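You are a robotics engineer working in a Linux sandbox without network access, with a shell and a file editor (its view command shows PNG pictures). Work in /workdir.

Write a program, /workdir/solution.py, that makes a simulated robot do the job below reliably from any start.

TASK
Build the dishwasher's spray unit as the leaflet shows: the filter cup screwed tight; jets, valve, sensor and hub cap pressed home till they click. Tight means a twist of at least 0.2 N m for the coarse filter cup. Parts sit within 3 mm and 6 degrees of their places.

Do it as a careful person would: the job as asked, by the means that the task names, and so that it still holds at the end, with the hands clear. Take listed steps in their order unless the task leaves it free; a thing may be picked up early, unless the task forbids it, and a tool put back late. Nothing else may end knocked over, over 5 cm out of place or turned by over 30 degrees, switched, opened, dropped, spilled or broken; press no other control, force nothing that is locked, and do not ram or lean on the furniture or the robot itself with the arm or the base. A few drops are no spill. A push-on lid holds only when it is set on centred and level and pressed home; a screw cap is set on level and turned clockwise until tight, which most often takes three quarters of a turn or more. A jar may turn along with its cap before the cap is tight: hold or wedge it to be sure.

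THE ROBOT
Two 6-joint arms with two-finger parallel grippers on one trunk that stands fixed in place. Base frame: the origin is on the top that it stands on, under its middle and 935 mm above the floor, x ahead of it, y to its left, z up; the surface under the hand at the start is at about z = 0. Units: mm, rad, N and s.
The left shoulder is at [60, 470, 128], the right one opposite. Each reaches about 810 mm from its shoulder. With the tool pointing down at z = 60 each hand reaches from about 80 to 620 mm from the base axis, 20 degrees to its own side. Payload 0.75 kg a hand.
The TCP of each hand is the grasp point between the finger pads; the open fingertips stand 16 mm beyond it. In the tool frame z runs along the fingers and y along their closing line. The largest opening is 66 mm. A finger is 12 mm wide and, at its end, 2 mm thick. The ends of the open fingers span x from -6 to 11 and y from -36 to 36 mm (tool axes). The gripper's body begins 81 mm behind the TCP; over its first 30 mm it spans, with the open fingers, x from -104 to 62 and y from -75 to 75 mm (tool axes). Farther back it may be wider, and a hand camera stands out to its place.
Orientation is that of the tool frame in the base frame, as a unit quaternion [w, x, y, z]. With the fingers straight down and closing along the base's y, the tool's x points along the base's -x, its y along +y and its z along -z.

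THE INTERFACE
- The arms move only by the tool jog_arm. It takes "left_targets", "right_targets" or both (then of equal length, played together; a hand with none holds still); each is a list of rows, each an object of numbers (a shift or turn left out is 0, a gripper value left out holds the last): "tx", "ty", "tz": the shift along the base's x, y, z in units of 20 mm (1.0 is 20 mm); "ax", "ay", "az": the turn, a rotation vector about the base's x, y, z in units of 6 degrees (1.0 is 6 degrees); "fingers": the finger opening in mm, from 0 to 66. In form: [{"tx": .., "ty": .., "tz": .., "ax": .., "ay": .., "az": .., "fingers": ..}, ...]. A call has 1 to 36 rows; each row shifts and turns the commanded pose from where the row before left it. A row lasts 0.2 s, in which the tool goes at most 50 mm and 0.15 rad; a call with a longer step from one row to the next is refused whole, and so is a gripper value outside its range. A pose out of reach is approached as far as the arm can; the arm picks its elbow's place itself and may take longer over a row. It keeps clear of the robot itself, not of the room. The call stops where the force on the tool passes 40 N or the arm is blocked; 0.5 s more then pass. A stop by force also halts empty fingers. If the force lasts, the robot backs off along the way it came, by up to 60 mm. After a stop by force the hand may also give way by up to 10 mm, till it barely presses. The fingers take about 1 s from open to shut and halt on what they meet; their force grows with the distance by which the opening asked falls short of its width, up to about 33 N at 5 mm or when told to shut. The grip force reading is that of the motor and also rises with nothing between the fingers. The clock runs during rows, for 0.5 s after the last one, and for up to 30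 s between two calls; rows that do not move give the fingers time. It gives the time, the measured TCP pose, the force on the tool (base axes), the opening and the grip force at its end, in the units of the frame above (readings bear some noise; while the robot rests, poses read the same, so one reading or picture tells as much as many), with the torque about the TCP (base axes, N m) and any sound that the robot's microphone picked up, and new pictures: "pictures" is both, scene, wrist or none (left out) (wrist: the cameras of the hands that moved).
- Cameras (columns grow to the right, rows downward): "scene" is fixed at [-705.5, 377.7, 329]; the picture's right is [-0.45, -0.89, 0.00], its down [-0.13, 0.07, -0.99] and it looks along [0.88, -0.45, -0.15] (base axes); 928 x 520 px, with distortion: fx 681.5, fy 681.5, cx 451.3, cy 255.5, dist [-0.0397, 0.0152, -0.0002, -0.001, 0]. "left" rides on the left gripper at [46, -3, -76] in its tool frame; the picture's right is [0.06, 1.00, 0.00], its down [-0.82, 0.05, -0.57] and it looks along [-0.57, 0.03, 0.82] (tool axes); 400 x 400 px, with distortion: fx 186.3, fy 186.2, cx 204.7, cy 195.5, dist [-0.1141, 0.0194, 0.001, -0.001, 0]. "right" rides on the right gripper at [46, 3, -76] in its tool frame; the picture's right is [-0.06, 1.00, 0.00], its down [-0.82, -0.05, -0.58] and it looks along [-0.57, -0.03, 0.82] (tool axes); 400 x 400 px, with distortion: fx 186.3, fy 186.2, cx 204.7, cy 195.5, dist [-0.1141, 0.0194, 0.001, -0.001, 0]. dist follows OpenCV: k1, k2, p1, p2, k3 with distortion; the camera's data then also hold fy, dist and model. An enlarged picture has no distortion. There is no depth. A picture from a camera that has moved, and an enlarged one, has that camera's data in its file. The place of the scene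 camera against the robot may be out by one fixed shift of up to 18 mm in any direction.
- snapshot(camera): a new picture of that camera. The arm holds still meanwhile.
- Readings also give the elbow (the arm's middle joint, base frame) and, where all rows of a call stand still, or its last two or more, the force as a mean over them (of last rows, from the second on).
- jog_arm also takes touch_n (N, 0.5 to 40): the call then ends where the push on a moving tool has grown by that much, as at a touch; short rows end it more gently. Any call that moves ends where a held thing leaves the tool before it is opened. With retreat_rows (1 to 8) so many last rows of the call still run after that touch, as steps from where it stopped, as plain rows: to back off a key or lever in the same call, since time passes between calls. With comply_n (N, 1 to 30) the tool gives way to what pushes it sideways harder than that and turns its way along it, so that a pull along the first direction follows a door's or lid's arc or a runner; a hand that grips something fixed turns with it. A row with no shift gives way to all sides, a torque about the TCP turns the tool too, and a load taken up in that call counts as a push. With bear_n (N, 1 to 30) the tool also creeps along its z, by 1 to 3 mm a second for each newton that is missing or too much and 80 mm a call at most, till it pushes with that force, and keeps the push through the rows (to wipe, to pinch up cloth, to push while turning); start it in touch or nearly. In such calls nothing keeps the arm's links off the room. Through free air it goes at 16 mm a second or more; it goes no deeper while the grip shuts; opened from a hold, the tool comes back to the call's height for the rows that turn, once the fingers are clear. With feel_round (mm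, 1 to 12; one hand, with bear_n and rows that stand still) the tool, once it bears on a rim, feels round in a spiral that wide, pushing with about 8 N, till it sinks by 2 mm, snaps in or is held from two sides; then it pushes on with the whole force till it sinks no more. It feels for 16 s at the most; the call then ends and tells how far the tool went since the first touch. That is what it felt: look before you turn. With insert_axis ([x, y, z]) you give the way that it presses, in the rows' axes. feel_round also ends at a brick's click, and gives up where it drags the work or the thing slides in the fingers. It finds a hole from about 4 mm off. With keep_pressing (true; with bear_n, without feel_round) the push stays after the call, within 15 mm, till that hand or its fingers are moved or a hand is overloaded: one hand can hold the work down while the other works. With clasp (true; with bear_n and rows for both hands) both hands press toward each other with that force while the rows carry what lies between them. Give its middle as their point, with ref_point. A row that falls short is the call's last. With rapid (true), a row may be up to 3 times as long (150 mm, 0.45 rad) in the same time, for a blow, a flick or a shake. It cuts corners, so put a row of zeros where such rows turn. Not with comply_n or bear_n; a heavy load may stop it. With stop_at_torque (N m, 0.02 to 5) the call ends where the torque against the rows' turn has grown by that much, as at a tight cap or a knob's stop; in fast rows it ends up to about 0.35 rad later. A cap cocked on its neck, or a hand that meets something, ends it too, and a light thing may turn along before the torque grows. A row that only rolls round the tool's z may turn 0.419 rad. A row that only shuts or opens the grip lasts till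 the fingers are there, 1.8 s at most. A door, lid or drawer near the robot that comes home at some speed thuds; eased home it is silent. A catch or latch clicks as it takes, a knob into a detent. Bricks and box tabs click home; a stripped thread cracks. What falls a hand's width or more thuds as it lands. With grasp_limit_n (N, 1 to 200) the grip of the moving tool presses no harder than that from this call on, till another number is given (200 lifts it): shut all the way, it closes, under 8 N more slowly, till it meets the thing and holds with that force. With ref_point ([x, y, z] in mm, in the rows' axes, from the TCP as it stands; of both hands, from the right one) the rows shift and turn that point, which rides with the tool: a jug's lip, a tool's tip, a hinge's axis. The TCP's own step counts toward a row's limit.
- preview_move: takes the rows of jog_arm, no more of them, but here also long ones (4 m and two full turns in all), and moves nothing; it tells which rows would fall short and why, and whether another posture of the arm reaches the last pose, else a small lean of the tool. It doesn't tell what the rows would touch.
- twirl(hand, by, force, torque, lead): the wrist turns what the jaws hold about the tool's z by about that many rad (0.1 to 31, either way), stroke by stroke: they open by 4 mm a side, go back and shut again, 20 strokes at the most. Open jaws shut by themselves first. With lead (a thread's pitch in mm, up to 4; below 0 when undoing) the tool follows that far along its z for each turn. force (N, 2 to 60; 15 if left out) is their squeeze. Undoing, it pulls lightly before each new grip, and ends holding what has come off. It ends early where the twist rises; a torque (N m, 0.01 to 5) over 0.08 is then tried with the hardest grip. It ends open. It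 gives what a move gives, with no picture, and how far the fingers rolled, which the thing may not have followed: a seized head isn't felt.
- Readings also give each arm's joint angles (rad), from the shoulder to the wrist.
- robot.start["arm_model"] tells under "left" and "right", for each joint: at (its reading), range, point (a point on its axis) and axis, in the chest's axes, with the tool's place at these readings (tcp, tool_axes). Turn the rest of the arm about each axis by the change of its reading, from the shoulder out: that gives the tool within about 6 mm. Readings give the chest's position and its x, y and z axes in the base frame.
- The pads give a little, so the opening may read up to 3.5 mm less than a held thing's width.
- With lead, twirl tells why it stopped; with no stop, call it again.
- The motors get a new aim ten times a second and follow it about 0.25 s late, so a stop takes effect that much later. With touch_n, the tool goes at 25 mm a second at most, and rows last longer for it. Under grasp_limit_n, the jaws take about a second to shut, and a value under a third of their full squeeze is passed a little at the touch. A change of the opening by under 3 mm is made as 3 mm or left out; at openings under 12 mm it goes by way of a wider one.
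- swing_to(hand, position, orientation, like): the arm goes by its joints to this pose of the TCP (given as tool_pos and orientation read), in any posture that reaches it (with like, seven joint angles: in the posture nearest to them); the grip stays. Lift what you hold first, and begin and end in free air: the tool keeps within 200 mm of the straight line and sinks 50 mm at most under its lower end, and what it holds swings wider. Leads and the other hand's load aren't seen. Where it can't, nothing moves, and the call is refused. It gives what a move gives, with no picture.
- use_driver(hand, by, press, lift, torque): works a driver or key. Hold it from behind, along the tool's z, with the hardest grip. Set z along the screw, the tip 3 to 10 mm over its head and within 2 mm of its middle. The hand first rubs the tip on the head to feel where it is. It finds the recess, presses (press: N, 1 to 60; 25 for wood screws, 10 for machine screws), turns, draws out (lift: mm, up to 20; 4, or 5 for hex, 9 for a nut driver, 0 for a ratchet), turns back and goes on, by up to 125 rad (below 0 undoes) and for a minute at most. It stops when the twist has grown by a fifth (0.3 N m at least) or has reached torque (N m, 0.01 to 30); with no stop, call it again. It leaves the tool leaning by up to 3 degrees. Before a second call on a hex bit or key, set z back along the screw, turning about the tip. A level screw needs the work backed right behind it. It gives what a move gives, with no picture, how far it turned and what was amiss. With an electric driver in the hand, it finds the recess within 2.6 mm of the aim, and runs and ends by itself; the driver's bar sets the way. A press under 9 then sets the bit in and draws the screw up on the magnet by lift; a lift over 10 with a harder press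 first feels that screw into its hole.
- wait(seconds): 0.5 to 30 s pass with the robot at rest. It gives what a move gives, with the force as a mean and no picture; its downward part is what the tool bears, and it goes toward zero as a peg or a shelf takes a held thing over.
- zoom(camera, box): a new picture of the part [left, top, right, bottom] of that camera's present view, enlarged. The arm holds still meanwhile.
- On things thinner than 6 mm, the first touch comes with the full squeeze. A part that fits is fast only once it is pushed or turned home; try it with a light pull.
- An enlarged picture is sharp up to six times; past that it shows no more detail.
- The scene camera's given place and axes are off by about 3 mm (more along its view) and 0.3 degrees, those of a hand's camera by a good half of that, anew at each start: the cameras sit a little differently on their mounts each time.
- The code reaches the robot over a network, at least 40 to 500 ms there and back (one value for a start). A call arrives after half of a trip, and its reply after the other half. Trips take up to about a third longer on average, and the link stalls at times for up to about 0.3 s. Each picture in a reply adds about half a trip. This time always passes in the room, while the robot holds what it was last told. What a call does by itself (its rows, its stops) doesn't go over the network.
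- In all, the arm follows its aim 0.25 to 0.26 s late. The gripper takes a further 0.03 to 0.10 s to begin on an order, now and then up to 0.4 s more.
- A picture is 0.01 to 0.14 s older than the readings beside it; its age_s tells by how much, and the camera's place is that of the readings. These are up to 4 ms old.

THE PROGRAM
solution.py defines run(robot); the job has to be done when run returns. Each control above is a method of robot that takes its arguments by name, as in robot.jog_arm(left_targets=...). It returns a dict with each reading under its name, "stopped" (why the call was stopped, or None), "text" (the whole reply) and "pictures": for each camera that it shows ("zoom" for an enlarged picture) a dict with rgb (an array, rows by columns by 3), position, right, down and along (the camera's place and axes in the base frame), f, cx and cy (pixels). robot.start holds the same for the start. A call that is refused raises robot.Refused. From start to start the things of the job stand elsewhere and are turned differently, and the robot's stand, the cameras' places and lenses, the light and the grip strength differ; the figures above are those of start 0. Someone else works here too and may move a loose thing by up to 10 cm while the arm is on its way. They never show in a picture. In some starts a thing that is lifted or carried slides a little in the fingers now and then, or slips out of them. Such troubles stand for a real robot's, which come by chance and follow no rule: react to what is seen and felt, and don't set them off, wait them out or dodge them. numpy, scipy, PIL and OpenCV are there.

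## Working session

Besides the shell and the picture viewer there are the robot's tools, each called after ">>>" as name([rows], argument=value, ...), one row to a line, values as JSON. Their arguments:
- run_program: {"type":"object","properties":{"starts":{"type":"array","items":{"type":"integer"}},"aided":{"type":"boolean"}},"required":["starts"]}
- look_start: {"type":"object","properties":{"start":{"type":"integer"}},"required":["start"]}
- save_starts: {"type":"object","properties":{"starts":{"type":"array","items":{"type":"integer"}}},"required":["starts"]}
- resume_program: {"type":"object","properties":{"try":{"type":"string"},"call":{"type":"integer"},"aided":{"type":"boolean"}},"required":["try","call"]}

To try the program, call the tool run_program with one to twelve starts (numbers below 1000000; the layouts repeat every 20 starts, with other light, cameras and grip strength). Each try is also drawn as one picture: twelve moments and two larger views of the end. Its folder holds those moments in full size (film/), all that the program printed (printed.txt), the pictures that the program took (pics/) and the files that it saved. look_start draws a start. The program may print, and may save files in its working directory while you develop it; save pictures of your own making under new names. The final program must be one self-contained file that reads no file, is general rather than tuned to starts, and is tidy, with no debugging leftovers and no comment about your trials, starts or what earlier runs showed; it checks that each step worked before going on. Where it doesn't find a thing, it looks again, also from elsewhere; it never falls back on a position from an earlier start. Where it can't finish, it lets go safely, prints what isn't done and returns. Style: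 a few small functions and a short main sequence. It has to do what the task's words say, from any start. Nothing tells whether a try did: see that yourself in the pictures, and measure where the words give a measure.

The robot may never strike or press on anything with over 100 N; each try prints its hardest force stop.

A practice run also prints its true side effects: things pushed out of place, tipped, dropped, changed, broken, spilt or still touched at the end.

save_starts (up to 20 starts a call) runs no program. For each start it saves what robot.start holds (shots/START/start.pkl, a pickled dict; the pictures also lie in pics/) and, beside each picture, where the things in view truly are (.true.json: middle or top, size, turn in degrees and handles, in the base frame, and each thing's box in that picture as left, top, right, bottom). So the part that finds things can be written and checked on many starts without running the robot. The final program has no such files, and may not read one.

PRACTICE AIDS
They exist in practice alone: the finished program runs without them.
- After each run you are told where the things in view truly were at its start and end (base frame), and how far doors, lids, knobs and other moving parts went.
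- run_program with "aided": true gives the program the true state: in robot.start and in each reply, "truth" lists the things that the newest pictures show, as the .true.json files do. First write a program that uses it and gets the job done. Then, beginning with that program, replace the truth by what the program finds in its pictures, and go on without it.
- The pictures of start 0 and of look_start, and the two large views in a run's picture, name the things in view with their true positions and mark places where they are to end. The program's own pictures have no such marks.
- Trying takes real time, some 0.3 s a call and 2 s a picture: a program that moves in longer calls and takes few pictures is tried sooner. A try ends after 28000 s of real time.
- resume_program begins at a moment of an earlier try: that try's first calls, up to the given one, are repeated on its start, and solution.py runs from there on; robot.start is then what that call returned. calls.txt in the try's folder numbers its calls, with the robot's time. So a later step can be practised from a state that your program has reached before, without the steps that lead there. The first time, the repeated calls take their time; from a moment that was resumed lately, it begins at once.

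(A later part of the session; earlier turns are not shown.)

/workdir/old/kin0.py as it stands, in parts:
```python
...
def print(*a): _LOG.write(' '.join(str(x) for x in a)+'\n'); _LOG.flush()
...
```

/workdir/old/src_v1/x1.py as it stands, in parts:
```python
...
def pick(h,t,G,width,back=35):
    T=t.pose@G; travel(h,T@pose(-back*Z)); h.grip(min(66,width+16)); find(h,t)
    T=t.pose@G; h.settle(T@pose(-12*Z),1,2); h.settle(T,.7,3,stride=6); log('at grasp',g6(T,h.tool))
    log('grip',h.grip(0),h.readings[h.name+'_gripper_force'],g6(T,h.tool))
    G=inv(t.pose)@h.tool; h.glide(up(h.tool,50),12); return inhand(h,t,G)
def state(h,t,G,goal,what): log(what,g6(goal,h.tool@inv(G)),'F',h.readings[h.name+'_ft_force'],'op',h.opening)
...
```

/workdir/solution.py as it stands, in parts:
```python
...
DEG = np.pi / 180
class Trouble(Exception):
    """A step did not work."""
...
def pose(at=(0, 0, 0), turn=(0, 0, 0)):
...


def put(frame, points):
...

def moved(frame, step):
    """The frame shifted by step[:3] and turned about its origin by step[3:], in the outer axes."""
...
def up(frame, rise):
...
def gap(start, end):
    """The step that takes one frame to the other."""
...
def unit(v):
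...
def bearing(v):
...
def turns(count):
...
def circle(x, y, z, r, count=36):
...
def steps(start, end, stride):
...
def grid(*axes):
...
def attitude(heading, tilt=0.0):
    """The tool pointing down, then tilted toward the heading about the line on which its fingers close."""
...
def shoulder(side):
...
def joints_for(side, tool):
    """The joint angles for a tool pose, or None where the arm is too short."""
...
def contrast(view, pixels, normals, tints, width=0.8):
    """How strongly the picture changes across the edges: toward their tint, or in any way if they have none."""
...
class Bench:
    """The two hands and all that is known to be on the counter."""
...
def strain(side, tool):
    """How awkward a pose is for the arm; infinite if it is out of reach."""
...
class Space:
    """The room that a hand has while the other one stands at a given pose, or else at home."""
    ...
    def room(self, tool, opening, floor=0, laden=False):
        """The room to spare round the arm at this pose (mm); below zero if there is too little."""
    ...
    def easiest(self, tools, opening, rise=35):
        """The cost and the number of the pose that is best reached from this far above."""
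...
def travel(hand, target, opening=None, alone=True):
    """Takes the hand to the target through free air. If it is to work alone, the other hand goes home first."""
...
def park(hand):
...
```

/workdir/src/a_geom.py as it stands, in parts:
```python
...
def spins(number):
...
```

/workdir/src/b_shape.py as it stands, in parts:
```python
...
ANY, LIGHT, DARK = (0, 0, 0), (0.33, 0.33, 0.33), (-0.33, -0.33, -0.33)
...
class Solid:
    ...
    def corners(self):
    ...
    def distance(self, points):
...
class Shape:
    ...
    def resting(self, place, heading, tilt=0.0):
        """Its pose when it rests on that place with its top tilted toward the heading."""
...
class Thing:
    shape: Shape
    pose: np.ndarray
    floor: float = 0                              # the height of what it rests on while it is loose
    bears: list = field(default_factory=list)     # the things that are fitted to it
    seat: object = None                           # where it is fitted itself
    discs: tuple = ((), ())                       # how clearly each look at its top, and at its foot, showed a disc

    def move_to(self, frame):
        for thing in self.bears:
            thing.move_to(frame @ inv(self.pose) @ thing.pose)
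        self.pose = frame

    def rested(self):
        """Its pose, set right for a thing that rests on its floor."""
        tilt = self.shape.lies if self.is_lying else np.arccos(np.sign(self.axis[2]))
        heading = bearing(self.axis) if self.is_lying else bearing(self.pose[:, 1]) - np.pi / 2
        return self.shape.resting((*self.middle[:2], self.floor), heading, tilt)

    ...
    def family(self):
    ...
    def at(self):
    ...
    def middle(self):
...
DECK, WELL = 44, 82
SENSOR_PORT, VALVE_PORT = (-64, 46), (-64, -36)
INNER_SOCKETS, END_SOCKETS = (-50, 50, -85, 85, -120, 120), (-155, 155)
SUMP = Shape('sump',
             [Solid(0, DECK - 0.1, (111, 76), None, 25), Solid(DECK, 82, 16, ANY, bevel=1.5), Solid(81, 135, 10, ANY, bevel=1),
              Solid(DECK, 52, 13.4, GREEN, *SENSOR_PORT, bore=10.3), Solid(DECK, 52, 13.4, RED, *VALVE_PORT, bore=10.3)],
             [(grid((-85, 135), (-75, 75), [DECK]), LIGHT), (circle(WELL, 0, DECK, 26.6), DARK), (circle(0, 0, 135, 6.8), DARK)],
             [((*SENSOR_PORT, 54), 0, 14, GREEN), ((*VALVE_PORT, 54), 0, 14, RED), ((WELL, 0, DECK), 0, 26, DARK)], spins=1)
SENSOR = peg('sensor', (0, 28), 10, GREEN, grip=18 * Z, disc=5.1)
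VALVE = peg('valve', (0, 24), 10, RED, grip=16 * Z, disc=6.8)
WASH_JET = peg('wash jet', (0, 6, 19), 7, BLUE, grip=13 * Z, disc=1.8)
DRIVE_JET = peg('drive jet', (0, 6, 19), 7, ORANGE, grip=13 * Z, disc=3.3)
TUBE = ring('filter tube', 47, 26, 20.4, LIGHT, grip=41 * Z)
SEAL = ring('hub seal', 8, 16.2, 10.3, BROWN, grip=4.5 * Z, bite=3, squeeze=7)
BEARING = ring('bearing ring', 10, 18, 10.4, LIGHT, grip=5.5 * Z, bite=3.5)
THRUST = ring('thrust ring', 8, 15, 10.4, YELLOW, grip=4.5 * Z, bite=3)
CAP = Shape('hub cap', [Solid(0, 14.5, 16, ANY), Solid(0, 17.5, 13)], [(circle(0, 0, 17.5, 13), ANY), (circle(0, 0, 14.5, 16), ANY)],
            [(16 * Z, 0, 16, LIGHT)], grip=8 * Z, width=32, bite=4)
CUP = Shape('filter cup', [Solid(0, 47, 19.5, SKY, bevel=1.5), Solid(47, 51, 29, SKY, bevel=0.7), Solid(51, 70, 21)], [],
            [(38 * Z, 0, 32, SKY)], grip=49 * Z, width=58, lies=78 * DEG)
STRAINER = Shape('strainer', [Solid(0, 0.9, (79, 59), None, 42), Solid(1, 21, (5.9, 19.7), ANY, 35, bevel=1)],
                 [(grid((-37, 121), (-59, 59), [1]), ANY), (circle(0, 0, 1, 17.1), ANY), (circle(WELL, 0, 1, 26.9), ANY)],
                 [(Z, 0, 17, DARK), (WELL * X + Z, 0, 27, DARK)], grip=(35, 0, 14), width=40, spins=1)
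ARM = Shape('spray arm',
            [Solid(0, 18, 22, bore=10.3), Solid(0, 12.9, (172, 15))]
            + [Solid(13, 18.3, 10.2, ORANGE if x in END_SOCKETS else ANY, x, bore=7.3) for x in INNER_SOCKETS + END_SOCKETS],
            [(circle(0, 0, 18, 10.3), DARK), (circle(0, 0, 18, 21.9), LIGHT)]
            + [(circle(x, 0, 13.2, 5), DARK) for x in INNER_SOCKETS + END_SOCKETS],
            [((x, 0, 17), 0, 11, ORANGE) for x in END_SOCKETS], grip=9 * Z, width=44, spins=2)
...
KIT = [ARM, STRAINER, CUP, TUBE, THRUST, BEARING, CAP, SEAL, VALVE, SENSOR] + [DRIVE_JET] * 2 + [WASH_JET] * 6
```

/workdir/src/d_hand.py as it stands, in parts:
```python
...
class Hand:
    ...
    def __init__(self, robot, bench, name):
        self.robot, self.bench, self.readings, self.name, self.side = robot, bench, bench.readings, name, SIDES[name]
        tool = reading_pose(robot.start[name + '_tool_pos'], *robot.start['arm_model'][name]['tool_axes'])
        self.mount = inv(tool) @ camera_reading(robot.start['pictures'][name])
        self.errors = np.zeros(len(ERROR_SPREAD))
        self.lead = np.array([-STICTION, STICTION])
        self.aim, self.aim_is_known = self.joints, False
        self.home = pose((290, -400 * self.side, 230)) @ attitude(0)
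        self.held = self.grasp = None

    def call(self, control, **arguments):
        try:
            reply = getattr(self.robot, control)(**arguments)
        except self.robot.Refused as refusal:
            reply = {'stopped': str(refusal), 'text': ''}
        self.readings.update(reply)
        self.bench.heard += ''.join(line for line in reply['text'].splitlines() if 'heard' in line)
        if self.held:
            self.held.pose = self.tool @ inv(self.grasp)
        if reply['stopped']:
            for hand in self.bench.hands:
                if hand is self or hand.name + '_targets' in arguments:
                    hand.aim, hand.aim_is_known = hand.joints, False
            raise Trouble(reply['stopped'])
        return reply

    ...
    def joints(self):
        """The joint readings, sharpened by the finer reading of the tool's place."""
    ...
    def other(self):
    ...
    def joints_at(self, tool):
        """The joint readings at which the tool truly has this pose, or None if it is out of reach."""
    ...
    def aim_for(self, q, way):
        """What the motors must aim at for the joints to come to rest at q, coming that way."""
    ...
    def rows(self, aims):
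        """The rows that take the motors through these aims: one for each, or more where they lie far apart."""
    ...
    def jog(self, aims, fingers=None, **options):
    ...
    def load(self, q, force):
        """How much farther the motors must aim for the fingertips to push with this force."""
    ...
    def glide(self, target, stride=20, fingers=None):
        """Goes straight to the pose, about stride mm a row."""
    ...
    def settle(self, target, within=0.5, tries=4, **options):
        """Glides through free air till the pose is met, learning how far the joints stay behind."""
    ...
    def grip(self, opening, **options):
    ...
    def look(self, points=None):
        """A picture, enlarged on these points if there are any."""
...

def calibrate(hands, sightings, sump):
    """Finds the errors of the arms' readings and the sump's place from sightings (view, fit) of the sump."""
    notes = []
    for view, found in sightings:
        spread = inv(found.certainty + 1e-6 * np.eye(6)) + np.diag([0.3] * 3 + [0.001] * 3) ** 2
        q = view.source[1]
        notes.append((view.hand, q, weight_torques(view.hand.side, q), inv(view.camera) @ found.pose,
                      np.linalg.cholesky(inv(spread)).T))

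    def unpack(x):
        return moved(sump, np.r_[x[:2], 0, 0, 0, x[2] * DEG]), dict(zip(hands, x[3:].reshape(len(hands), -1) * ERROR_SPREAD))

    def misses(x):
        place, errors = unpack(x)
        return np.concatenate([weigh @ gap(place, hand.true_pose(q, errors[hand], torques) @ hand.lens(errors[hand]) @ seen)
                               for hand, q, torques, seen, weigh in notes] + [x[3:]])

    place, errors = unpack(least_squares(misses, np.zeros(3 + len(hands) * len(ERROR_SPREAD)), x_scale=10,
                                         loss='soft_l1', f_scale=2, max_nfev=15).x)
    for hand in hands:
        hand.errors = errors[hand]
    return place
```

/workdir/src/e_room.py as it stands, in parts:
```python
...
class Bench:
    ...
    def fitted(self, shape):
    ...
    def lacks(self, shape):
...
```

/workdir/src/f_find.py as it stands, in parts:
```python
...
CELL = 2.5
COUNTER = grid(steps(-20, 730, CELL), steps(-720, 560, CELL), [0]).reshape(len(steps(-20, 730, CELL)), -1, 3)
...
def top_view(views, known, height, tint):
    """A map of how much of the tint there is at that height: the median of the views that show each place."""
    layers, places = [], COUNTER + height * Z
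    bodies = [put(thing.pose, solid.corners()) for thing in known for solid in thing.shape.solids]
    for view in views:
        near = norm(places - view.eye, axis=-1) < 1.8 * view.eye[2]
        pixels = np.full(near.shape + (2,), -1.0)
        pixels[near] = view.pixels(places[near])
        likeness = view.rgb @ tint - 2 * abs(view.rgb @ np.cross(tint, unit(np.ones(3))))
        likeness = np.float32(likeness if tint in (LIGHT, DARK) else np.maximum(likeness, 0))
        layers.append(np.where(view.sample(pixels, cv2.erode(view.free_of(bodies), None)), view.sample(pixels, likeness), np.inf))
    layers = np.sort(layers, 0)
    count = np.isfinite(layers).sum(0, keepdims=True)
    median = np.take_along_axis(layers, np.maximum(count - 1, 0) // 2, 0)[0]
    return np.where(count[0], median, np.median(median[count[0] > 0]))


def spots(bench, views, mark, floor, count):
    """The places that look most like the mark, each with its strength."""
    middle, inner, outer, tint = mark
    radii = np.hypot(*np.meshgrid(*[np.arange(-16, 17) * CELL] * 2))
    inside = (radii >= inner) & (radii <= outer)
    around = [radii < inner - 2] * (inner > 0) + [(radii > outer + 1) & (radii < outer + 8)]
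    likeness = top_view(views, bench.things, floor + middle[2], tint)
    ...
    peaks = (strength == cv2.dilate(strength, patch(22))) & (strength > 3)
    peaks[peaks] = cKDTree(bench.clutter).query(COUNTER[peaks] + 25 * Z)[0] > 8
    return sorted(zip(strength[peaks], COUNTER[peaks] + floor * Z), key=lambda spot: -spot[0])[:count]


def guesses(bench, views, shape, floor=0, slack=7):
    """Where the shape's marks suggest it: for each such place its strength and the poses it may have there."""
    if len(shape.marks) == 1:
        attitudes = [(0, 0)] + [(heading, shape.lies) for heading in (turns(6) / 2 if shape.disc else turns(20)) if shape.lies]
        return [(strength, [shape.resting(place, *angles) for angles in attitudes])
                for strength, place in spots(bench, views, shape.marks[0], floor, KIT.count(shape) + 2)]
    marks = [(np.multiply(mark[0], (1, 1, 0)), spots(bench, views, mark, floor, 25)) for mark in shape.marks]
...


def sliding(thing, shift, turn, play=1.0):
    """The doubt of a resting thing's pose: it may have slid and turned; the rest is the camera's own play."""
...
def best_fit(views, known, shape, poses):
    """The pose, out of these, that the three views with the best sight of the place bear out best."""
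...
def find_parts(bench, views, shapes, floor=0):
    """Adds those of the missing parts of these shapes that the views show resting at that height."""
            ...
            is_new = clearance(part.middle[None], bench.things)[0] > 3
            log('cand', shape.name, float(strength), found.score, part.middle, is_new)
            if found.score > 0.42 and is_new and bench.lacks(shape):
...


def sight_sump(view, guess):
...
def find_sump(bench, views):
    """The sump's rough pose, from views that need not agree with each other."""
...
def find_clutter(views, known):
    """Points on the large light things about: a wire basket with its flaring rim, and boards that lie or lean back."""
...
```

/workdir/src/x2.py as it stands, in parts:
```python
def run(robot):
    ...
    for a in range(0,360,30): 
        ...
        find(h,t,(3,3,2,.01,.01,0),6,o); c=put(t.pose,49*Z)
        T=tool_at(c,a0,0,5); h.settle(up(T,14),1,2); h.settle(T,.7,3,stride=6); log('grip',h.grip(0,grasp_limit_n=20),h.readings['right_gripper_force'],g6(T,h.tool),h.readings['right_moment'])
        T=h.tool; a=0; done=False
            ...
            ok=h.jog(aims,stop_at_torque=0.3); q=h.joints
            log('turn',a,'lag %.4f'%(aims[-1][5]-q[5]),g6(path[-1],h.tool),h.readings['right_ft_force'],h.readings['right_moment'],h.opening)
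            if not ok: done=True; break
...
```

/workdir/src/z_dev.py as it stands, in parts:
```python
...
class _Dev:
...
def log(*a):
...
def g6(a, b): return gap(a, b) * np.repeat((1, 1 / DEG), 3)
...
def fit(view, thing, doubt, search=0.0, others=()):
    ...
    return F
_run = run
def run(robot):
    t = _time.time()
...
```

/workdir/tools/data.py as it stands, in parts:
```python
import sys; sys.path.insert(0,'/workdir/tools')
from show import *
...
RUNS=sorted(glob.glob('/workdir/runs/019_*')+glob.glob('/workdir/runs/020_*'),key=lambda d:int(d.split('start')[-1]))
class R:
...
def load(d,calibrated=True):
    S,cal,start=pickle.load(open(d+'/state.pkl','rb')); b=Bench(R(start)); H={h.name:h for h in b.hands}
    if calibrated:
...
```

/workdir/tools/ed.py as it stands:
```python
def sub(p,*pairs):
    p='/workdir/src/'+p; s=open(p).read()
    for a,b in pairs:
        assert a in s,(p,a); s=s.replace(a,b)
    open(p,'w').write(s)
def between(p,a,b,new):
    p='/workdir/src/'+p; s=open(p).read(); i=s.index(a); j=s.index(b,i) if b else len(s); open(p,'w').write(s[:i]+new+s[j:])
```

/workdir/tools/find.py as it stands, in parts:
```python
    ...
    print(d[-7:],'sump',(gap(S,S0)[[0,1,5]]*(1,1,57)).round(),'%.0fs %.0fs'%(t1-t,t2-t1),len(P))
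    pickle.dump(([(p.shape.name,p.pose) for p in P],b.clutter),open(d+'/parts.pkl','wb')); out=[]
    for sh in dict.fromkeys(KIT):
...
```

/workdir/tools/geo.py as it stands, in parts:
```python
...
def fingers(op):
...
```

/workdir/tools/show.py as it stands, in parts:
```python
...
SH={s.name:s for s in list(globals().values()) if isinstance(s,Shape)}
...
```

```bash
cd /workdir && mkdir -p old/src_v2 && mv src/x1.py src/x2.py old/src_v2/ && cat > src/g_survey.py <<'EOF'


# ---------------------------------------------------------------- looking

STATIONS = ((240, 500), (380, 470), (470, 370), (440, 190), (360, 90), (250, 90), (140, 140), (190, 300))


def look_from(hand, tools):
    """The view from the first of these poses that the hand can take, if there is one."""
    space = Space(hand)
    for tool, cost in zip(tools, strain(hand.side, np.array(tools))):
        if cost < 4 and space.room(tool, 66) > 16:
            travel(hand, tool, 66)
            return [hand.look()]
    return []


def overview(bench, heading):
    """Views of the whole counter from above."""
    return [view for hand in bench.hands for x, y in STATIONS
            for view in look_from(hand, [pose((x, -y * hand.side, z)) @ attitude(heading * hand.side) for z in (220, 190)])]


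def orbit(hand, centre):
    """Views of that point with the wrist in many postures."""
    outward, views = unit((centre - shoulder(hand.side)) * (1, 1, 0)), []
    for heading, tilt in ((150, -25), (120, -45), (60, -25), (10, -25), (0, 0), (-60, -5), (-100, -30), (-150, -45)):
        facing = attitude(bearing(outward) + heading * DEG, tilt * DEG) @ pose((28, 0, -158))
        views += look_from(hand, [pose(centre - back * outward) @ facing for back in range(0, 260, 20)])
    return views


def survey(bench, heading):
    """Finds the sump, measures the arms' errors on it, and then finds all else."""
    views = overview(bench, heading)
    sump = find_sump(bench, views)
    near_views = [view for hand in bench.hands[::-1] for view in orbit(hand, put(sump, (25, 0, 60)))]
    sightings = [(view, found) for view in views + near_views
                 if (found := sight_sump(view, sump)).score > 0.7 and found.count > 100]
    log('sightings', [view.hand.name[0] + '%d' % (found.score * 100) for view, found in sightings])
    if any(sum(view.hand is hand for view, _ in sightings) < 5 for hand in bench.hands):
        raise Trouble('the sump is not seen well enough')
    bench.sump = Thing(SUMP, calibrate(bench.hands, sightings, sump), is_home=True)
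    log('sump', g6(np.eye(4), bench.sump.pose), [hand.errors[:6] / DEG for hand in bench.hands])
    views = [view.hand.view(*view.source) for view in views + near_views]
    find_parts(bench, views, [ARM])
    bench.clutter = find_clutter(views, bench.things)
    find_parts(bench, views, KIT)
    log('found', len(bench.loose), draw_map(bench, views))


def search(bench, heading):
    """Finds the loose parts anew."""
    views = overview(bench, heading)
    bench.loose = []
    find_parts(bench, views, KIT)
    log('found', len(bench.loose), draw_map(bench, views))


def measure(view, thing, doubt, reach=0.0):
    """The pose in which the view shows the thing."""
    found = fit(view, thing, doubt, reach, [other for other in view.hand.bench.things if other is not thing])
    log('see', thing.shape.name, found.score, found.count, g6(thing.pose, found.pose))
    if found.score < 0.33:
        raise Trouble('the %s is not where it was' % thing.shape.name)
    return found.pose


def is_reversed(view, part):
    """Looks for the disc on the end that is taken for the top. Tells whether the other end is the likelier top."""
    shape, top = part.shape, put(part.pose, part.shape.height * Z)
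    if not shape.disc or unit(view.eye - top) @ part.axis < 0.55:
        return False
    pixels, scale = view.pixels(put(part.pose, circle(0, 0, shape.height, shape.disc))), view.scale(top)
    shifts = grid(*[steps(-1.5, 1.5, 0.15) * scale] * 2)
    strength = contrast(view, pixels[:, None] + shifts, unit(pixels - pixels.mean(0)), np.zeros((len(pixels), 3)), 0.25 * scale)
    part.discs = part.discs[0] + (np.log(np.median(strength, 0).max() / (np.percentile(strength, 30) + 0.3) + 0.1),), part.discs[1]
    log('disc', shape.name, np.round(part.discs[0], 1), np.round(part.discs[1], 1), 'facing', unit(view.eye - top) @ part.axis, crop(view, top))
    at_top, at_foot = (np.mean(looks or 1.0) for looks in part.discs)
    return at_top < at_foot


def examine(hand, part):
    """Measures a loose part from close by. Returns its pose as this hand sees it."""
    shape, others = part.shape, [thing for thing in hand.bench.things if thing is not part]
    view = hand.look(np.vstack([part.points + offset for offset in circle(0, 0, 0, 9)[::9]]))
    found = fit(view, part, sliding(part, 5, 0.15, 0.6), 8, others)
    if found.score < 0.6:
        poses = [part.pose] + (resting_poses(shape, (*part.middle[:2], part.floor)) if shape.lies else [])
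        found = best_fit([view], others, shape, poses)
    part.pose = Thing(shape, found.pose, part.floor).rested()
    part.pose = seen = measure(view, part, sliding(part, 3, 0.1, 0.6))
    if is_reversed(view, part):
        part.reverse()
    part.pose = part.rested()
    return seen


def check_grasp(hand):
    """Measures how the part sits in the fingers. Tells whether its top is at the end that was taken for it."""
    part, view = hand.held, hand.look(hand.held.points)
    axes, lever = view.tool[:3, :3], part.at - put(view.tool, PINCH)
    doubt = np.block([[axes, np.cross(axes.T, lever).T], [0 * axes, axes]]) * (1.5, 1, 1.2, 0.02, 0.06, 0.03)
    part.pose = measure(view, part, doubt, 3)
    was_wrong = is_reversed(view, part)
    if was_wrong:
        part.reverse()
    hand.grasp = inv(part.pose) @ view.tool
    return not was_wrong


def sight_guide(hand, shape, spot):
    """The pose of a fitted thing as this hand sees it round that spot of it."""
    bench, guide = hand.bench, hand.bench.fitted(shape)
    if shape is ARM:
        seen = measure(hand.look(), guide, (1.5, 1.5, 1, 0.02, 0.02, 0.08), 10)
        guide.move_to(pose(guide.at, bearing(seen[:, 0]) * Z))
    else:
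        sump = measure(hand.look(), bench.sump, (3, 3, 1.5, 0.004, 0.004, 0.04), 8)
        seen = sump @ inv(bench.sump.pose) @ guide.pose
        bench.sump.move_to(Thing(SUMP, sump).rested())
    others = [thing for thing in bench.things if thing is not guide]
    close = fit(hand.look(put(seen, circle(*spot, 35))), Thing(shape, seen), (0.8, 0.8, 0.8, 0.002, 0.002, 0.002), 0, others)
    log('close', shape.name, close.score, close.count, g6(seen, close.pose))
    return close.pose if close.score > 0.4 else seen
EOF
cat > src/h_plan.py <<'EOF'


# ---------------------------------------------------------------- choosing how to take things

PINCH = np.array([2.0, 0, 16])     # the point between the fingertips (tool frame)
RISE = 30                          # how far above its work a hand stops to look


@dataclass(eq=False)
class Seat:
    shape: Shape
    guide: Shape        # what the part goes into or onto
    at: tuple           # where its foot comes to rest, in the guide's frame
    mouth: float        # how far above that it first meets the guide
    fit: str = 'loose'  # or 'click', 'tight' or 'screw'

    def frame(self, guide_pose):
        """The part's upright pose in this seat."""
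        return pose(put(guide_pose, self.at), bearing(guide_pose[:, 0]) * Z)


# In the leaflet's order.
SEATS = [Seat(SENSOR, SUMP, (*SENSOR_PORT, 45.2), 6.8, 'click'), Seat(VALVE, SUMP, (*VALVE_PORT, 45.2), 6.8, 'click'),
         Seat(TUBE, SUMP, (WELL, 0, 11.7), 32.3), Seat(STRAINER, SUMP, (0, 0, 44.5), 90.5),
         Seat(CUP, TUBE, (0, 0, 4.7), 42.3, 'screw'),
         Seat(SEAL, SUMP, (0, 0, 82), 53, 'tight'), Seat(BEARING, SUMP, (0, 0, 90.3), 44.7), Seat(ARM, SUMP, (0, 0, 100.5), 34.5),
         Seat(THRUST, SUMP, (0, 0, 118.5), 16.5), Seat(CAP, SUMP, (0, 0, 126.5), 8.5, 'click'),
         *(Seat(WASH_JET, ARM, (x, 0, 13), 5.3, 'click') for x in INNER_SOCKETS),
         *(Seat(DRIVE_JET, ARM, (x, 0, 13), 5.3, 'click') for x in END_SOCKETS)]


def free_seats(bench):
    return [seat for seat in SEATS if all(thing.seat is not seat for thing in bench.things)]


@dataclass(eq=False)
class Hold:
    hand: Hand
    grasp: np.ndarray     # the tool's pose in the part's frame

    def tools(self, thing):
        """The tool poses in which the hold fits the thing where it is."""
        return thing.pose @ spins(2 if thing.is_lying else thing.shape.spins) @ self.grasp


def grasps(shape):
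    """The ways to hold a part: from its top, and ever more from its side."""
    def grasp(slant, heading=np.pi):
        return pose(shape.grip) @ attitude(heading, -slant) @ pose((shape.bite - 2.5 * abs(np.sin(2 * slant))) * Z - PINCH)

    if shape.lies:
        return [grasp(slant * DEG) for slant in (0, 20, 33, 39, 45, 52, 65, 90, 110)] + [shape.flip @ grasp(45 * DEG)]
    return [grasp(slant * DEG, heading) for slant in (0, 18, 33) for heading in turns(1 + (shape.spins == 1))]


def touches(point):
    """Tool poses in which the fingertips, upright or leaning, touch this point from above."""
    return np.vstack([pose(point) @ spins(16) @ attitude(0, -lean * DEG) @ pose(5 * (lean > 0) * X - PINCH)
                      for lean in (0, 18, 33, 45)])


def prop_spot(arm, seat):
    """Where the spray arm is to be held down while a jet is pressed into this seat: at its other end."""
    end = END_SOCKETS[seat.at[0] < 0]
    return end, 0, 32.5 if any(jet.seat.at[0] == end for jet in arm.bears) else 13.5


def prop_pose(hand, seat):
    arm = hand.bench.fitted(ARM)
    return Space(hand).easiest(touches(put(arm.pose, prop_spot(arm, seat)) + 10 * Z), 0, RISE)


def space_at(hand, seat, part):
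    """The room for a hand that works at this seat, and what the other hand's help there costs."""
    prop, cost = prop_pose(hand.other, seat) if seat and seat.guide is ARM else (None, 0)
    return Space(hand, prop, [part]), cost


def resting_places(bench, part):
    """The part as it could be set down on the free places of the counter."""
    shape, places = part.shape, grid(steps(110, 470, 45), steps(-360, 360, 45), [0])
    columns = places[:, None] + steps(0, 120, 20)[:, None] * Z
    is_free = Space(bench.hands[0], without=[part]).distance(columns).min(1) > min(shape.reach + 22, 59)
    attitudes = [(0, 0)] + [(heading, shape.lies) for heading in turns(12) if shape.lies]
    return [Thing(shape, shape.resting(place, *angles)) for place in places[is_free] for angles in attitudes
            if shape.spins > 2]


def plan(bench, part, starts, goals):
    """The cheapest chain of holds and resting places that takes the part from one of the starts to one of the goals."""
    holds = [Hold(hand, grasp) for hand in bench.hands for grasp in grasps(part.shape)]
    places, spaces = goals + resting_places(bench, part), cache(lambda hand, seat: space_at(hand, seat, part))
    tickets, reached = count(), set()
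    queue = [(0, next(tickets), None, [start]) for start in starts]
    while queue:
        cost, _, unchecked, chain_so_far = heappop(queue)
        last = chain_so_far[-1]
        if last in reached or cost == np.inf:
            continue
        if unchecked:
            hold, place, estimate = unchecked
            space, help_cost = spaces(hold.hand, place.seat)
            rise = RISE + (place.seat.mouth if place.seat else 0)
            cost += help_cost + space.easiest(hold.tools(place), part.shape.gape, rise)[1] - estimate
            heappush(queue, (cost, next(tickets), None, chain_so_far))
        elif last in goals:
            log('plan', part.shape.name, float(cost), tell(chain_so_far))
            return chain_so_far
        else:
            reached.add(last)
            for following in set(places if isinstance(last, Hold) else holds) - reached:
                hold, place = (last, following) if isinstance(last, Hold) else (following, last)
                estimate = strain(hold.hand.side, hold.tools(place)).min()
                detour = 4 * (following is place and not place.seat)
                heappush(queue, (cost + estimate + detour, next(tickets), (hold, place, estimate), chain_so_far + [following]))
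    raise Trouble('no way to take the %s to its seat' % part.shape.name)
EOF
cat > src/i_work.py <<'EOF'


# ---------------------------------------------------------------- taking and fitting the parts

def easiest_tool(hand, tools, opening, part, seat=None):
    tool, _ = space_at(hand, seat, part)[0].easiest(tools, opening, RISE + (seat.mouth if seat else 0))
    if tool is None:
        raise Trouble('no room for the hand at the %s' % part.shape.name)
    return tool


def holds(hand, shape):
    return -5 < hand.opening - shape.width < 1.5


def pick(hold, part):
    """Looks closely at the part and lifts it, unless it turns out to lie otherwise than planned for."""
    hand, shape, expected = hold.hand, part.shape, part.pose
    tool = easiest_tool(hand, hold.tools(part), shape.gape, part)
    travel(hand, up(tool, RISE), min(shape.gape + 8, 66))
    seen = examine(hand, part)
    if norm(part.at - expected[:3, 3]) > 5 or part.axis @ expected[:3, 2] < 0.99:
        return
    tool = seen @ inv(expected) @ tool
    hand.settle(up(tool, 16), 1.2, 2, fingers=shape.gape)
    hand.settle(tool, 0.7, 3, stride=6)
    log('at grasp', g6(tool, hand.tool))
    hand.grip(0, grasp_limit_n=shape.squeeze)
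    log('grip', hand.opening, hand.readings[hand.name + '_gripper_force'])
    if not holds(hand, shape):
        raise Trouble('the fingers missed the %s' % shape.name)
    hand.held, hand.grasp, hand.picked_at = part, hold.grasp, tool @ inv(hold.grasp)
    hand.glide(up(tool, RISE), 8)
    check_grasp(hand)


def let_go(hand):
    opening, hand.held = hand.held.shape.gape if hand.held else min(hand.opening + 10, 66), None
    hand.grip(opening)
    hand.glide(up(hand.tool, 25), 7)


def set_down(hand, place):
    part = hand.held
    hand.settle(up(place @ hand.grasp, 5), 1, 2, stride=10)
    hand.glide(up(place @ hand.grasp, -0.7), 2)
    log('set down', g6(place, part.pose))
    let_go(hand)
    part.floor = 0
    part.pose = part.rested()


def prop(hand, seat):
    """Sets the shut fingers on the spray arm's other end, so that a push on this seat can't lever the cap off."""
    arm = hand.bench.fitted(ARM)
    spot, (tool, _) = prop_spot(arm, seat), prop_pose(hand, seat)
    expected = put(arm.pose, spot)
    travel(hand, up(tool, RISE), 30)
    tool = moved(tool, (put(sight_guide(hand, ARM, spot), spot) - expected) * (1, 1, 0))
    hand.grip(0, grasp_limit_n=200)
    hand.settle(tool, 0.8, 3, stride=10)
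    hand.glide(up(tool, -10), 3)
    log('prop', hand.name, g6(up(tool, -10), hand.tool))


def go_to_work(hand, tool, seat, opening=None):
    is_propped = seat and seat.guide is ARM
    if is_propped:
        prop(hand.other, seat)
    travel(hand, tool, opening, alone=not is_propped)


def push(pushes):
    """Has each hand of these (hand, tool pose, newtons) push down from that pose, all at once."""
    targets = {}
    for hand, tool, force in pushes:
        q = hand.joints_at(tool)
        targets[hand.name + '_targets'] = hand.rows(np.linspace(hand.aim, hand.aim_for(q, 0) + hand.load(q, -force * Z), 4)[1:])
    hand.call('jog_arm', **targets)


def press(hand, seat, most):
    """Pushes down ever harder, till it clicks or till it sinks no more under that force. Tells whether it clicked."""
    bench, start, propped, force = hand.bench, hand.tool, hand.other.tool, 3

    def push_with(newtons):
        pushes = [(hand, up(start, hand.tool[2, 3] - start[2, 3]), newtons)]
        push(pushes + [(hand.other, propped, newtons * abs(seat.at[0]) / END_SOCKETS[1])] * (seat.guide is ARM))

    while force <= most and 'snap' not in bench.heard and hand.tool[2, 3] > start[2, 3] - seat.mouth - 12:
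        height = hand.tool[2, 3]
        push_with(force)
        log('  push', force, g6(start, hand.tool)[:3], hand.readings[hand.name + '_ft_force'], g6(propped, hand.other.tool)[:3])
        force += 3 * (hand.tool[2, 3] > height - 2)
    push_with(0)
    return 'snap' in bench.heard


def lower(hand, goal, heights):
    """Lowers the tool through these heights above the goal. Tells whether nothing held it up."""
    for height in heights:
        hand.glide(up(goal, height), 3)
        log('  lower', float(height), g6(goal, hand.tool), hand.readings[hand.name + '_ft_force'])
        if hand.tool[2, 3] - goal[2, 3] > height + 4:
            return False
    return True


def seat_in_sight(hand, seat):
    """The held part's pose in the seat, as the hand sees it, turned as little as may be."""
    guide = sight_guide(hand, seat.guide, np.add(seat.at, seat.mouth * Z))
    frames = seat.frame(guide) @ spins(seat.shape.spins if seat.shape.spins <= 2 else 720)
    return frames[np.argmax(frames[:, :3, 1] @ hand.held.pose[:3, 1])]


def enters(hand, seat, place):
    """Tries to put the held part into that place. Tells whether it went in far enough to be let go."""
    part, goal = hand.held, place @ hand.grasp
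    hand.bench.heard = hand.bench.heard.replace('snap', '')
    hand.settle(up(goal, seat.mouth + 4), stride=10)
    log('above', g6(up(goal, seat.mouth + 4), hand.tool))
    if seat.fit == 'click':
        lower(hand, goal, [seat.mouth - 2])
        part.is_home = press(hand, seat, 21)
        return part.is_home or (check_grasp(hand) and norm(seat_in_sight(hand, seat)[:3, 3] - part.at) < seat.mouth - 1.5)
    went_in = lower(hand, goal, steps(seat.mouth - 8, seat.mouth - 8 if seat.fit == 'tight' else -2, 8))
    part.is_home = went_in and seat.fit == 'loose'
    return went_in


def insert(hand, seat):
    bench, part = hand.bench, hand.held
    for nudge in np.vstack([0 * Z, 0 * Z, circle(0, 0, 0, 1.2)[::9]]):
        place = seat_in_sight(hand, seat)
        if enters(hand, seat, moved(place, nudge)):
            guide = bench.fitted(seat.guide)
            bench.loose.remove(part)
            guide.bears.append(part)
            part.seat = seat
            let_go(hand)
            part.pose = seat.frame(guide.pose)
            log('FITTED', part.shape.name, part.is_home, after(hand, part))
            return
        hand.glide(up(place @ hand.grasp, seat.mouth + RISE), 6)
        check_grasp(hand)
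    raise Trouble('the %s does not go in' % part.shape.name)


def first_plan(bench, goals):
    """A plan for the part in hand, or else for the nearest loose one that has any. Returns the part, too."""
    for hand in bench.hands:
        if hand.held:
            return hand.held, plan(bench, hand.held, [Hold(hand, hand.grasp)], goals)
    trouble = Trouble('the %s is not to be found' % goals[0].shape.name)
    parts = [part for part in bench.loose if part.shape is goals[0].shape]
    for part in sorted(parts, key=lambda part: (not any(part.discs), norm(part.at - bench.sump.at))):
        is_unsure = part.shape.disc and part.is_lying and not any(part.discs)
        try:
            steps_ahead = plan(bench, part, [part] + [Thing(part.shape, part.pose @ part.shape.flip)] * bool(is_unsure), goals)
        except Trouble as reason:
            trouble = reason
            continue
        part.pose = steps_ahead[0].pose
        return part, steps_ahead
    raise trouble


def install(bench, seats):
    """Takes a part to one of these seats, setting it down and taking it anew wherever that is needed."""
    for _ in range(20):
        goals = [Thing(seat.shape, seat.frame(bench.fitted(seat.guide).pose), seat=seat) for seat in seats]
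        part, (first, second, *_) = first_plan(bench, goals)
        if isinstance(second, Hold):
            pick(second, part)
            continue
        hand, seat = first.hand, second.seat
        tool = easiest_tool(hand, first.tools(second), part.shape.gape, part, seat)
        go_to_work(hand, up(tool, RISE + (seat.mouth if seat else 0)), seat)
        if check_grasp(hand):
            if seat:
                return insert(hand, seat)
            set_down(hand, tool @ inv(first.grasp))
    raise Trouble('the %s does not get to its seat' % seats[0].shape.name)


def press_home(bench, part):
    """Presses a part that sticks in its seat home with the fingertips."""
    seat, bore = part.seat, part.shape.solids[0].bore
    opening, spot = 2.25 * bore, np.add(seat.at, part.shape.height * Z)
    expected, options = put(bench.fitted(seat.guide).pose, spot), []
    for hand in bench.hands:
        space, help_cost = space_at(hand, seat, part)
        tool, cost = space.easiest(touches(expected + (seat.mouth + 4) * Z), opening, RISE)
        options.append((cost + help_cost, hand, tool))
    cost, hand, tool = min(options, key=lambda option: option[0])
    if cost == np.inf:
        raise Trouble('no room to press the %s' % part.shape.name)
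    go_to_work(hand, up(tool, RISE), seat, 40)
    tool = moved(tool, put(sight_guide(hand, seat.guide, np.add(seat.at, seat.mouth * Z)), spot) - expected)
    hand.grip(opening, grasp_limit_n=200)
    hand.settle(tool, stride=10)
    bench.heard = ''
    lower(hand, tool, [-10])
    clicked = press(hand, seat, 30 if seat.fit == 'click' else 21)
    height = hand.tool[2, 3] - tool[2, 3] + seat.mouth + 4
    hand.glide(up(tool, 20), 7)
    part.is_home = clicked or abs(height) < 2.5
    log('PRESSED', part.shape.name, clicked, height, hand.opening, after(hand, part))
    if not part.is_home:
        if height < 0:
            bench.fitted(seat.guide).bears.remove(part)
        raise Trouble('the %s is not home' % part.shape.name)


def take_to_turn(bench, part, angle, squeeze):
    """Grips a fitted part from above, so that the wrist can turn it by that angle. Returns the hand."""
    seat, grasp, options = part.seat, grasps(part.shape)[0], []
    for hand in bench.hands:
        space = Space(hand, without=[part])
        for tool in Hold(hand, grasp).tools(part):
            sweep = np.array([rolled(tool, turn) for turn in steps(0, angle, 0.3)])
            cost = strain(hand.side, sweep).max()
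            if cost < np.inf and abs(np.diff(joints_for(hand.side, sweep)[:, 5])).max() < 1:
                options += [(cost, hand, tool)] * all(space.room(stop, part.shape.gape) > 0 for stop in sweep)
    if not options:
        raise Trouble('no room to turn the %s' % part.shape.name)
    _, hand, tool = min(options, key=lambda option: option[0])
    expected = part.at
    travel(hand, up(tool, RISE + 10), part.shape.gape)
    sight_guide(hand, SUMP, (0, 0, DECK))
    tool = moved(tool, measure(hand.look(part.points), part, (2, 2, 2, 0.005, 0.005, 0), 5)[:3, 3] - expected)
    hand.settle(up(tool, 16), 1, 2)
    hand.settle(tool, 0.6, 3, stride=6)
    hand.grip(0, grasp_limit_n=squeeze)
    log('turn grip', hand.opening, g6(tool, hand.tool), tool[2, 3])
    if not holds(hand, part.shape):
        raise Trouble('the fingers missed the %s' % part.shape.name)
    return hand


def rolled(tool, angle):
    """The tool turned anticlockwise about the upright line through its fingertips."""
    tip = put(tool, PINCH)
    return pose(tip, angle * Z) @ pose(-tip) @ tool


def screw_tight(bench, cup, stroke=-3.9, pitch=4.0):
    """Turns the cup clockwise by its flange till the twist has grown well past what counts as tight."""
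    free_twists = []
    for _ in range(5):
        hand = take_to_turn(bench, cup, stroke, 24)
        start = hand.tool
        for angles in np.linspace(0, stroke, 66)[1:].reshape(-1, 5):
            hand.jog([hand.aim_for(hand.joints_at(up(rolled(start, angle), angle * pitch / (2 * np.pi))), 0) for angle in angles])
            twist = hand.readings[hand.name + '_moment'][2]
            log('  turn', float(angles[-1]), hand.readings[hand.name + '_moment'], hand.readings[hand.name + '_ft_force'], g6(start, hand.tool)[2], 'lag %.4f' % (hand.aim[5] - hand.joints[5]))
            cup.is_home = len(free_twists) > 0 and twist > np.median(free_twists) + 0.27
            if cup.is_home:
                break
            free_twists.append(min(twist, 0.2))
        cup.pose = up(cup.pose, hand.tool[2, 3] - start[2, 3])
        let_go(hand)
        if cup.is_home:
            log('TIGHT', after(hand, cup))
            return
    raise Trouble('the filter cup does not get tight')


def straighten_arm(bench):
    """Turns the spray arm back along the sump if it has swung round on its hub."""
    arm = bench.fitted(ARM)
    for _ in range(4):
        hand = min(bench.hands, key=lambda hand: norm(arm.at - shoulder(hand.side)))
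        travel(hand, easiest_tool(hand, touches(arm.at + 90 * Z), 66, arm), 66)
        sight_guide(hand, SUMP, (0, 0, DECK))
        sight_guide(hand, ARM, (0, 0, 0))
        angle = (gap(arm.pose, bench.sump.pose)[5] + np.pi / 2) % np.pi - np.pi / 2
        log('arm angle', angle / DEG)
        if abs(angle) < 2.5 * DEG:
            return
        hand = take_to_turn(bench, arm, angle, 8)
        hand.glide(rolled(hand.tool, angle))
        let_go(hand)
        arm.move_to(moved(arm.pose, np.r_[0, 0, 0, angle * Z]))
    raise Trouble('the spray arm does not lie along the sump')
EOF
cat > src/j_main.py <<'EOF'


# ---------------------------------------------------------------- the job

def free_hands(bench):
    """Puts back what a hand still holds, and takes both hands out of the way."""
    for hand in bench.hands:
        if hand.held and not holds(hand, hand.held.shape):
            bench.loose.remove(hand.held)
            hand.held = None
        if not hand.held and hand.opening > 5:
            hand.grip(min(hand.opening + 10, 66))
    for hand in sorted(bench.hands, key=lambda hand: hand.opening < 5):
        park(hand)
    for hand in bench.hands:
        if hand.held:
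            travel(hand, up(hand.picked_at @ hand.grasp, RISE))
            set_down(hand, hand.picked_at)
            park(hand)


def advance(bench):
    """Takes the next step of the leaflet. Tells whether the job is done."""
    unfastened, seats = [part for part in bench.sump.family() if not part.is_home], free_seats(bench)
    log('=== step', checkpoint(bench))
    if unfastened:
        (screw_tight if unfastened[0].seat.fit == 'screw' else press_home)(bench, unfastened[0])
    elif seats:
        install(bench, [seat for seat in seats if seat.shape is seats[0].shape])
    else:
        straighten_arm(bench)
        free_hands(bench)
    return not (unfastened or seats)


def run(robot):
    bench, setbacks = Bench(robot), 0
    for _ in range(80):
        try:
            if setbacks or not bench.sump:
                free_hands(bench)
                (search if bench.sump else survey)(bench, heading=0.8 * (setbacks % 3))
            if advance(bench):
                print('The spray unit is built.')
                return
            setbacks = 0
        except Trouble as trouble:
            setbacks += 1
            log('TROUBLE', trouble)
            if setbacks > 2:
                break
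    print('Not done:', ', '.join(seat.shape.name for seat in free_seats(bench)))
EOF
python3 - <<'EOF'
import sys; sys.path.insert(0,'/workdir/tools')
from ed import *
sub('b_shape.py',("    discs: tuple","    is_home: bool = False\n    discs: tuple"),
("    def rested(self):","""    def reverse(self):
        \"\"\"Takes its other end for its top.\"\"\"
        self.pose, self.discs = self.pose @ self.shape.flip, self.discs[::-1]

    def rested(self):"""))
sub('f_find.py',("""def guesses(bench""","""def resting_poses(shape, place):
    \"\"\"The ways, unlike in their outline, in which a round part may rest on that place.\"\"\"
    headings = () if not shape.lies else turns(6) / 2 if shape.disc else turns(20)
    return [shape.resting(place, 0)] + [shape.resting(place, heading, shape.lies) for heading in headings]


def guesses(bench"""),
("""        attitudes = [(0, 0)] + [(heading, shape.lies) for heading in (turns(6) / 2 if shape.disc else turns(20)) if shape.lies]
        return [(strength, [shape.resting(place, *angles) for angles in attitudes])
""","""        return [(strength, resting_poses(shape, place))
"""),("mark, floor, count)","mark, floor, number)"),("[:count]","[:number]"),
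("""    count = np.isfinite(layers).sum(0, keepdims=True)
    median = np.take_along_axis(layers, np.maximum(count - 1, 0) // 2, 0)[0]
    return np.where(count[0], median, np.median(median[count[0] > 0]))""","""    shown = np.isfinite(layers).sum(0)
    median = np.take_along_axis(layers, np.maximum(shown[None] - 1, 0) // 2, 0)[0]
    return np.where(shown, median, np.median(median[shown > 0]))"""),
("log('cand', shape.name","log('.cand', shape.name"))
sub('d_hand.py',("self.held = self.grasp = None","self.held = self.grasp = self.picked_at = None"))
sub('g_survey.py',("""        part.reverse()
    hand.grasp""","""        part.reverse()
        hand.picked_at = hand.picked_at @ part.shape.flip
    hand.grasp"""))
sub('z_dev.py',("_run = run\n",'''def tell(chain):
    return ' > '.join('%s%d' % (n.hand.name[0].upper(), round(np.arccos(-np.clip(n.grasp[2, 2], -1, 1)) / DEG)) if isinstance(n, Hold) else
                      'seat%d' % n.seat.at[0] if n.seat else '(%d,%d,%s)' % (*n.middle[:2], '%d' % (bearing(n.axis) / DEG) if n.is_lying else 'up') for n in chain)
def crop(view, top):
    s = int(26 * view.scale(top)); cv2.imwrite('d%04d.png' % _Dev.n, cv2.resize(cv2.getRectSubPix(np.ascontiguousarray(view.source[0]['rgb'][..., ::-1]), (s, s), tuple(map(float, view.pixels(top)))), (96, 96), interpolation=cv2.INTER_AREA)); return ''
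def after(hand, part):
    F = fit(hand.look(part.points), part, (2, 2, 3, .03, .03, .03), 3, [t for t in hand.bench.things if t is not part]); return '%.2f %d %s' % (F.score, F.count, g6(part.pose, F.pose))
def draw_map(b, V):
    im = cv2.cvtColor(np.clip(top_view(V, [], 10, LIGHT), 0, 255).astype(np.uint8), cv2.COLOR_GRAY2BGR); px = lambda p: ((p[:, :2] - COUNTER[0, 0, :2]) / CELL).round().astype(np.int32)
    u = px(b.clutter); im[u[:, 0], u[:, 1]] = np.c_[255 - b.clutter[:, 2] * .9, 0 * u[:, 0], b.clutter[:, 2] * .9]
    for p in b.things:
        for so in p.shape.solids: cv2.polylines(im, [cv2.convexHull(px(put(p.pose, so.corners()))[:, ::-1].copy())], True, (0, 255, 0))
    cv2.imwrite('map%04d.png' % _Dev.n, im[::-1, ::-1]); return [s.name for s in dict.fromkeys(KIT) if b.lacks(s)]
def _pack(t): return (t.shape.name, t.pose, t.floor, [_pack(x) for x in t.bears], t.seat and SEATS.index(t.seat) + 1, t.is_home, t.discs)
def _unpack(d): return Thing(next(s for s in KIT + [SUMP] if s.name == d[0]), d[1], d[2], [_unpack(x) for x in d[3]], SEATS[d[4] - 1] if d[4] else None, d[5], d[6])
def checkpoint(b):
    if not _os.path.exists('start.pkl'): _pickle.dump(b.hands[0].robot.start, open('start.pkl', 'wb'))
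    _pickle.dump((_pack(b.sump), [_pack(t) for t in b.loose], np.float16(b.clutter), [(h.errors, h.lead, h.aim, h.aim_is_known) for h in b.hands], {k: v for k, v in b.readings.items() if k != 'pictures'}), open('s%04d.pkl' % _Dev.n, 'wb'))
    return 'cpu %.0f' % _time.process_time()
def restore(b, path):
    s, l, c, hs, rd = _pickle.load(open(path, 'rb')); b.sump, b.loose, b.clutter = _unpack(s), [_unpack(t) for t in l], c.astype(float); b.readings.update(rd)
    for h, x in zip(b.hands, hs): h.errors, h.lead, h.aim, h.aim_is_known = x
_init = Bench.__init__
def _init2(self, robot):
    path = globals().get('RESUME')
    if path: robot.start = _pickle.load(open(_os.path.dirname(path) + '/start.pkl', 'rb')); _Dev.n = _Dev.n0 = int(path[-8:-4]); _Dev.calls += [('', {}, {})] * _Dev.n
    _init(self, robot)
    if path: restore(self, path)
Bench.__init__ = _init2
_run = run
'''))
EOF
cat > build.sh <<'EOF'
# build.sh [checkpoint.pkl]
cd /workdir; (cat src/[a-w]_*.py; [ -n "$1" ] && echo "RESUME='$(realpath $1)'"; cat src/z_dev.py) > solution.py; python3 -m py_compile solution.py
EOF
bash build.sh && cat > tools/dry.py <<'EOF'
"""plans the whole job on the surveyed layouts, with random tops"""
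import sys; sys.path.insert(0,'/workdir/tools')
import show
L=[]; show.log=lambda *a: L.append(a)
from data import *
src=open('/workdir/src/z_dev.py').read(); exec(src[src.index('def tell'):src.index('def crop')],show.__dict__)
rng=np.random.default_rng(0)
for d in [r for r in RUNS if len(sys.argv)<2 or r.split('start')[-1] in sys.argv[1:]]:
    S,cal,start=pickle.load(open(d+'/state.pkl','rb')); b=Bench(R(start)); b.sump=Thing(SUMP,S); P,b.clutter=pickle.load(open(d+'/parts.pkl','rb'))
    b.loose=[Thing(SH[n],Thing(SH[n],p).rested()) for n,p in P]; print(d[-7:],S[:2,3].round(),round(bearing(S[:,0])/DEG))
    for p in b.loose:
        if p.shape.disc and p.is_lying:
            if rng.random()<.5: p.reverse()
            p.discs=((3,),())
    skip=[]
    while (seats:=[s for s in free_seats(b) if s not in skip]):
        seats=[s for s in seats if s.shape is seats[0].shape]; t=time.time()
        try: part,ch=first_plan(b,[Thing(s.shape,s.frame(b.fitted(s.guide).pose),seat=s) for s in seats]); seat=ch[-1].seat; msg='%.1f %s'%L[-1][2:]
        except Trouble as e:
            seat=seats[0]; part=next((p for p in b.loose if p.shape is seat.shape),Thing(seat.shape,pose())); msg='!!! %s %s'%(e,part.middle); ch=[0]*9
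        if len(ch)>3 or L[-1][2]>5: print('  ',part.shape.name,msg,'%.0fs'%(time.time()-t),flush=True)
        if part in b.loose: b.loose.remove(part)
        g=b.fitted(seat.guide); g.bears.append(part); part.seat=seat; part.pose=seat.frame(g.pose)
EOF
(timeout 500 python3 tools/dry.py 1 2 > tmp/o1 2>&1 & timeout 500 python3 tools/dry.py 9 10 > tmp/o2 2>&1; wait; cat tmp/o1 tmp/o2)
```

```text
/workdir/src/a_geom.py:111: RuntimeWarning: invalid value encountered in arccos
  bend = np.arccos(np.minimum(((wrist ** 2).sum(-1) - UPPER_ARM ** 2 - FOREARM ** 2) / (2 * UPPER_ARM * FOREARM), 1))
_start1 [279. -56.] -178
   sensor 5.3 (319,127,141) > L39 > seat-64 2s
   spray arm !!! no way to take the spray arm to its seat [ 503.58 -229.31    9.15] 0s
   wash jet 6.6 (184,125,135) > L39 > seat-50 7s
   wash jet 9.3 (68,32,104) > L39 > seat-85 1s
   wash jet 7.8 (374,148,144) > L39 > seat-120 4s
   wash jet 15.2 (382,207,-58) > L135 > (245,135,29) > L45 > seat50 8s
   wash jet 6.5 (250,360,69) > L39 > seat85 4s
   wash jet !!! no way to take the wash jet to its seat [388.93  63.62   7.  ] 0s
   drive jet 6.9 (297,57,162) > R52 > seat-155 5s
   drive jet 11.8 (246,236,-59) > L110 > (200,90,29) > L39 > seat155 8s
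_start2 [271. -95.] -135
   sensor 8.2 (428,-135,136) > R90 > (380,-180,-59) > R45 > seat-64 2s
   hub cap !!! the hub cap is not to be found [0.   0.   8.75] 0s
   wash jet 5.7 (274,104,46) > L45 > seat-120 6s
   wash jet 10.2 (256,175,116) > L90 > (200,45,29) > L45 > seat-50 8s
   wash jet 6.3 (311,238,84) > L39 > seat-85 5s
   wash jet 6.8 (122,298,25) > L39 > seat50 5s
   wash jet 11.3 (352,323,-7) > L90 > (290,90,180) > R39 > seat120 8s
   wash jet 7.2 (275,360,-174) > L45 > seat85 5s
   drive jet !!! no way to take the drive jet to its seat [354.97 154.14   7.  ] 0s
   drive jet !!! no way to take the drive jet to its seat [393.44 283.65   7.  ] 0s
/workdir/src/a_geom.py:111: RuntimeWarning: invalid value encountered in arccos
  bend = np.arccos(np.minimum(((wrist ** 2).sum(-1) - UPPER_ARM ** 2 - FOREARM ** 2) / (2 * UPPER_ARM * FOREARM), 1))
_start9 [ 285. -128.] -170
   sensor 7.9 (306,32,116) > L90 > (290,45,180) > R45 > seat-64 4s
   wash jet 10.9 (362,48,50) > L110 > (200,45,29) > L45 > seat-50 10s
   wash jet 6.3 (230,115,67) > L45 > seat-120 6s
   wash jet 6.1 (332,155,-157) > L45 > seat-85 5s
   wash jet 6.6 (288,331,113) > L45 > seat85 5s
   wash jet 8.1 (408,-115,up) > R45 > seat120 3s
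   wash jet !!! no way to take the wash jet to its seat [433.63 -38.31   9.5 ] 0s
   drive jet 6.6 (383,111,-125) > L39 > seat-155 1s
   drive jet !!! no way to take the drive jet to its seat [374.09   0.18   7.  ] 0s
start10 [ 219. -132.] 3
   sensor 8.2 (332,103,47) > L90 > (290,180,-150) > R39 > seat-64 3s
   spray arm !!! no way to take the spray arm to its seat [ 502.51 -312.12    9.15] 0s
   wash jet 10.4 (164,17,-137) > R90 > (200,45,-150) > L52 > seat-120 9s
   wash jet 10.5 (245,32,-99) > R90 > (245,45,-150) > L52 > seat50 8s
   wash jet 10.3 (318,19,121) > L90 > (155,0,29) > L45 > seat-85 8s
   wash jet 6.2 (44,130,137) > L52 > seat85 7s
   wash jet !!! no way to take the wash jet to its seat [286.67 -23.14   7.  ] 0s
   wash jet !!! no way to take the wash jet to its seat [427.88 -68.18   9.5 ] 0s
   drive jet 11.1 (359,37,0) > L110 > (200,45,29) > L45 > seat155 9s
   drive jet 10.3 (347,183,57) > L110 > (200,45,29) > L39 > seat-155 8s
```

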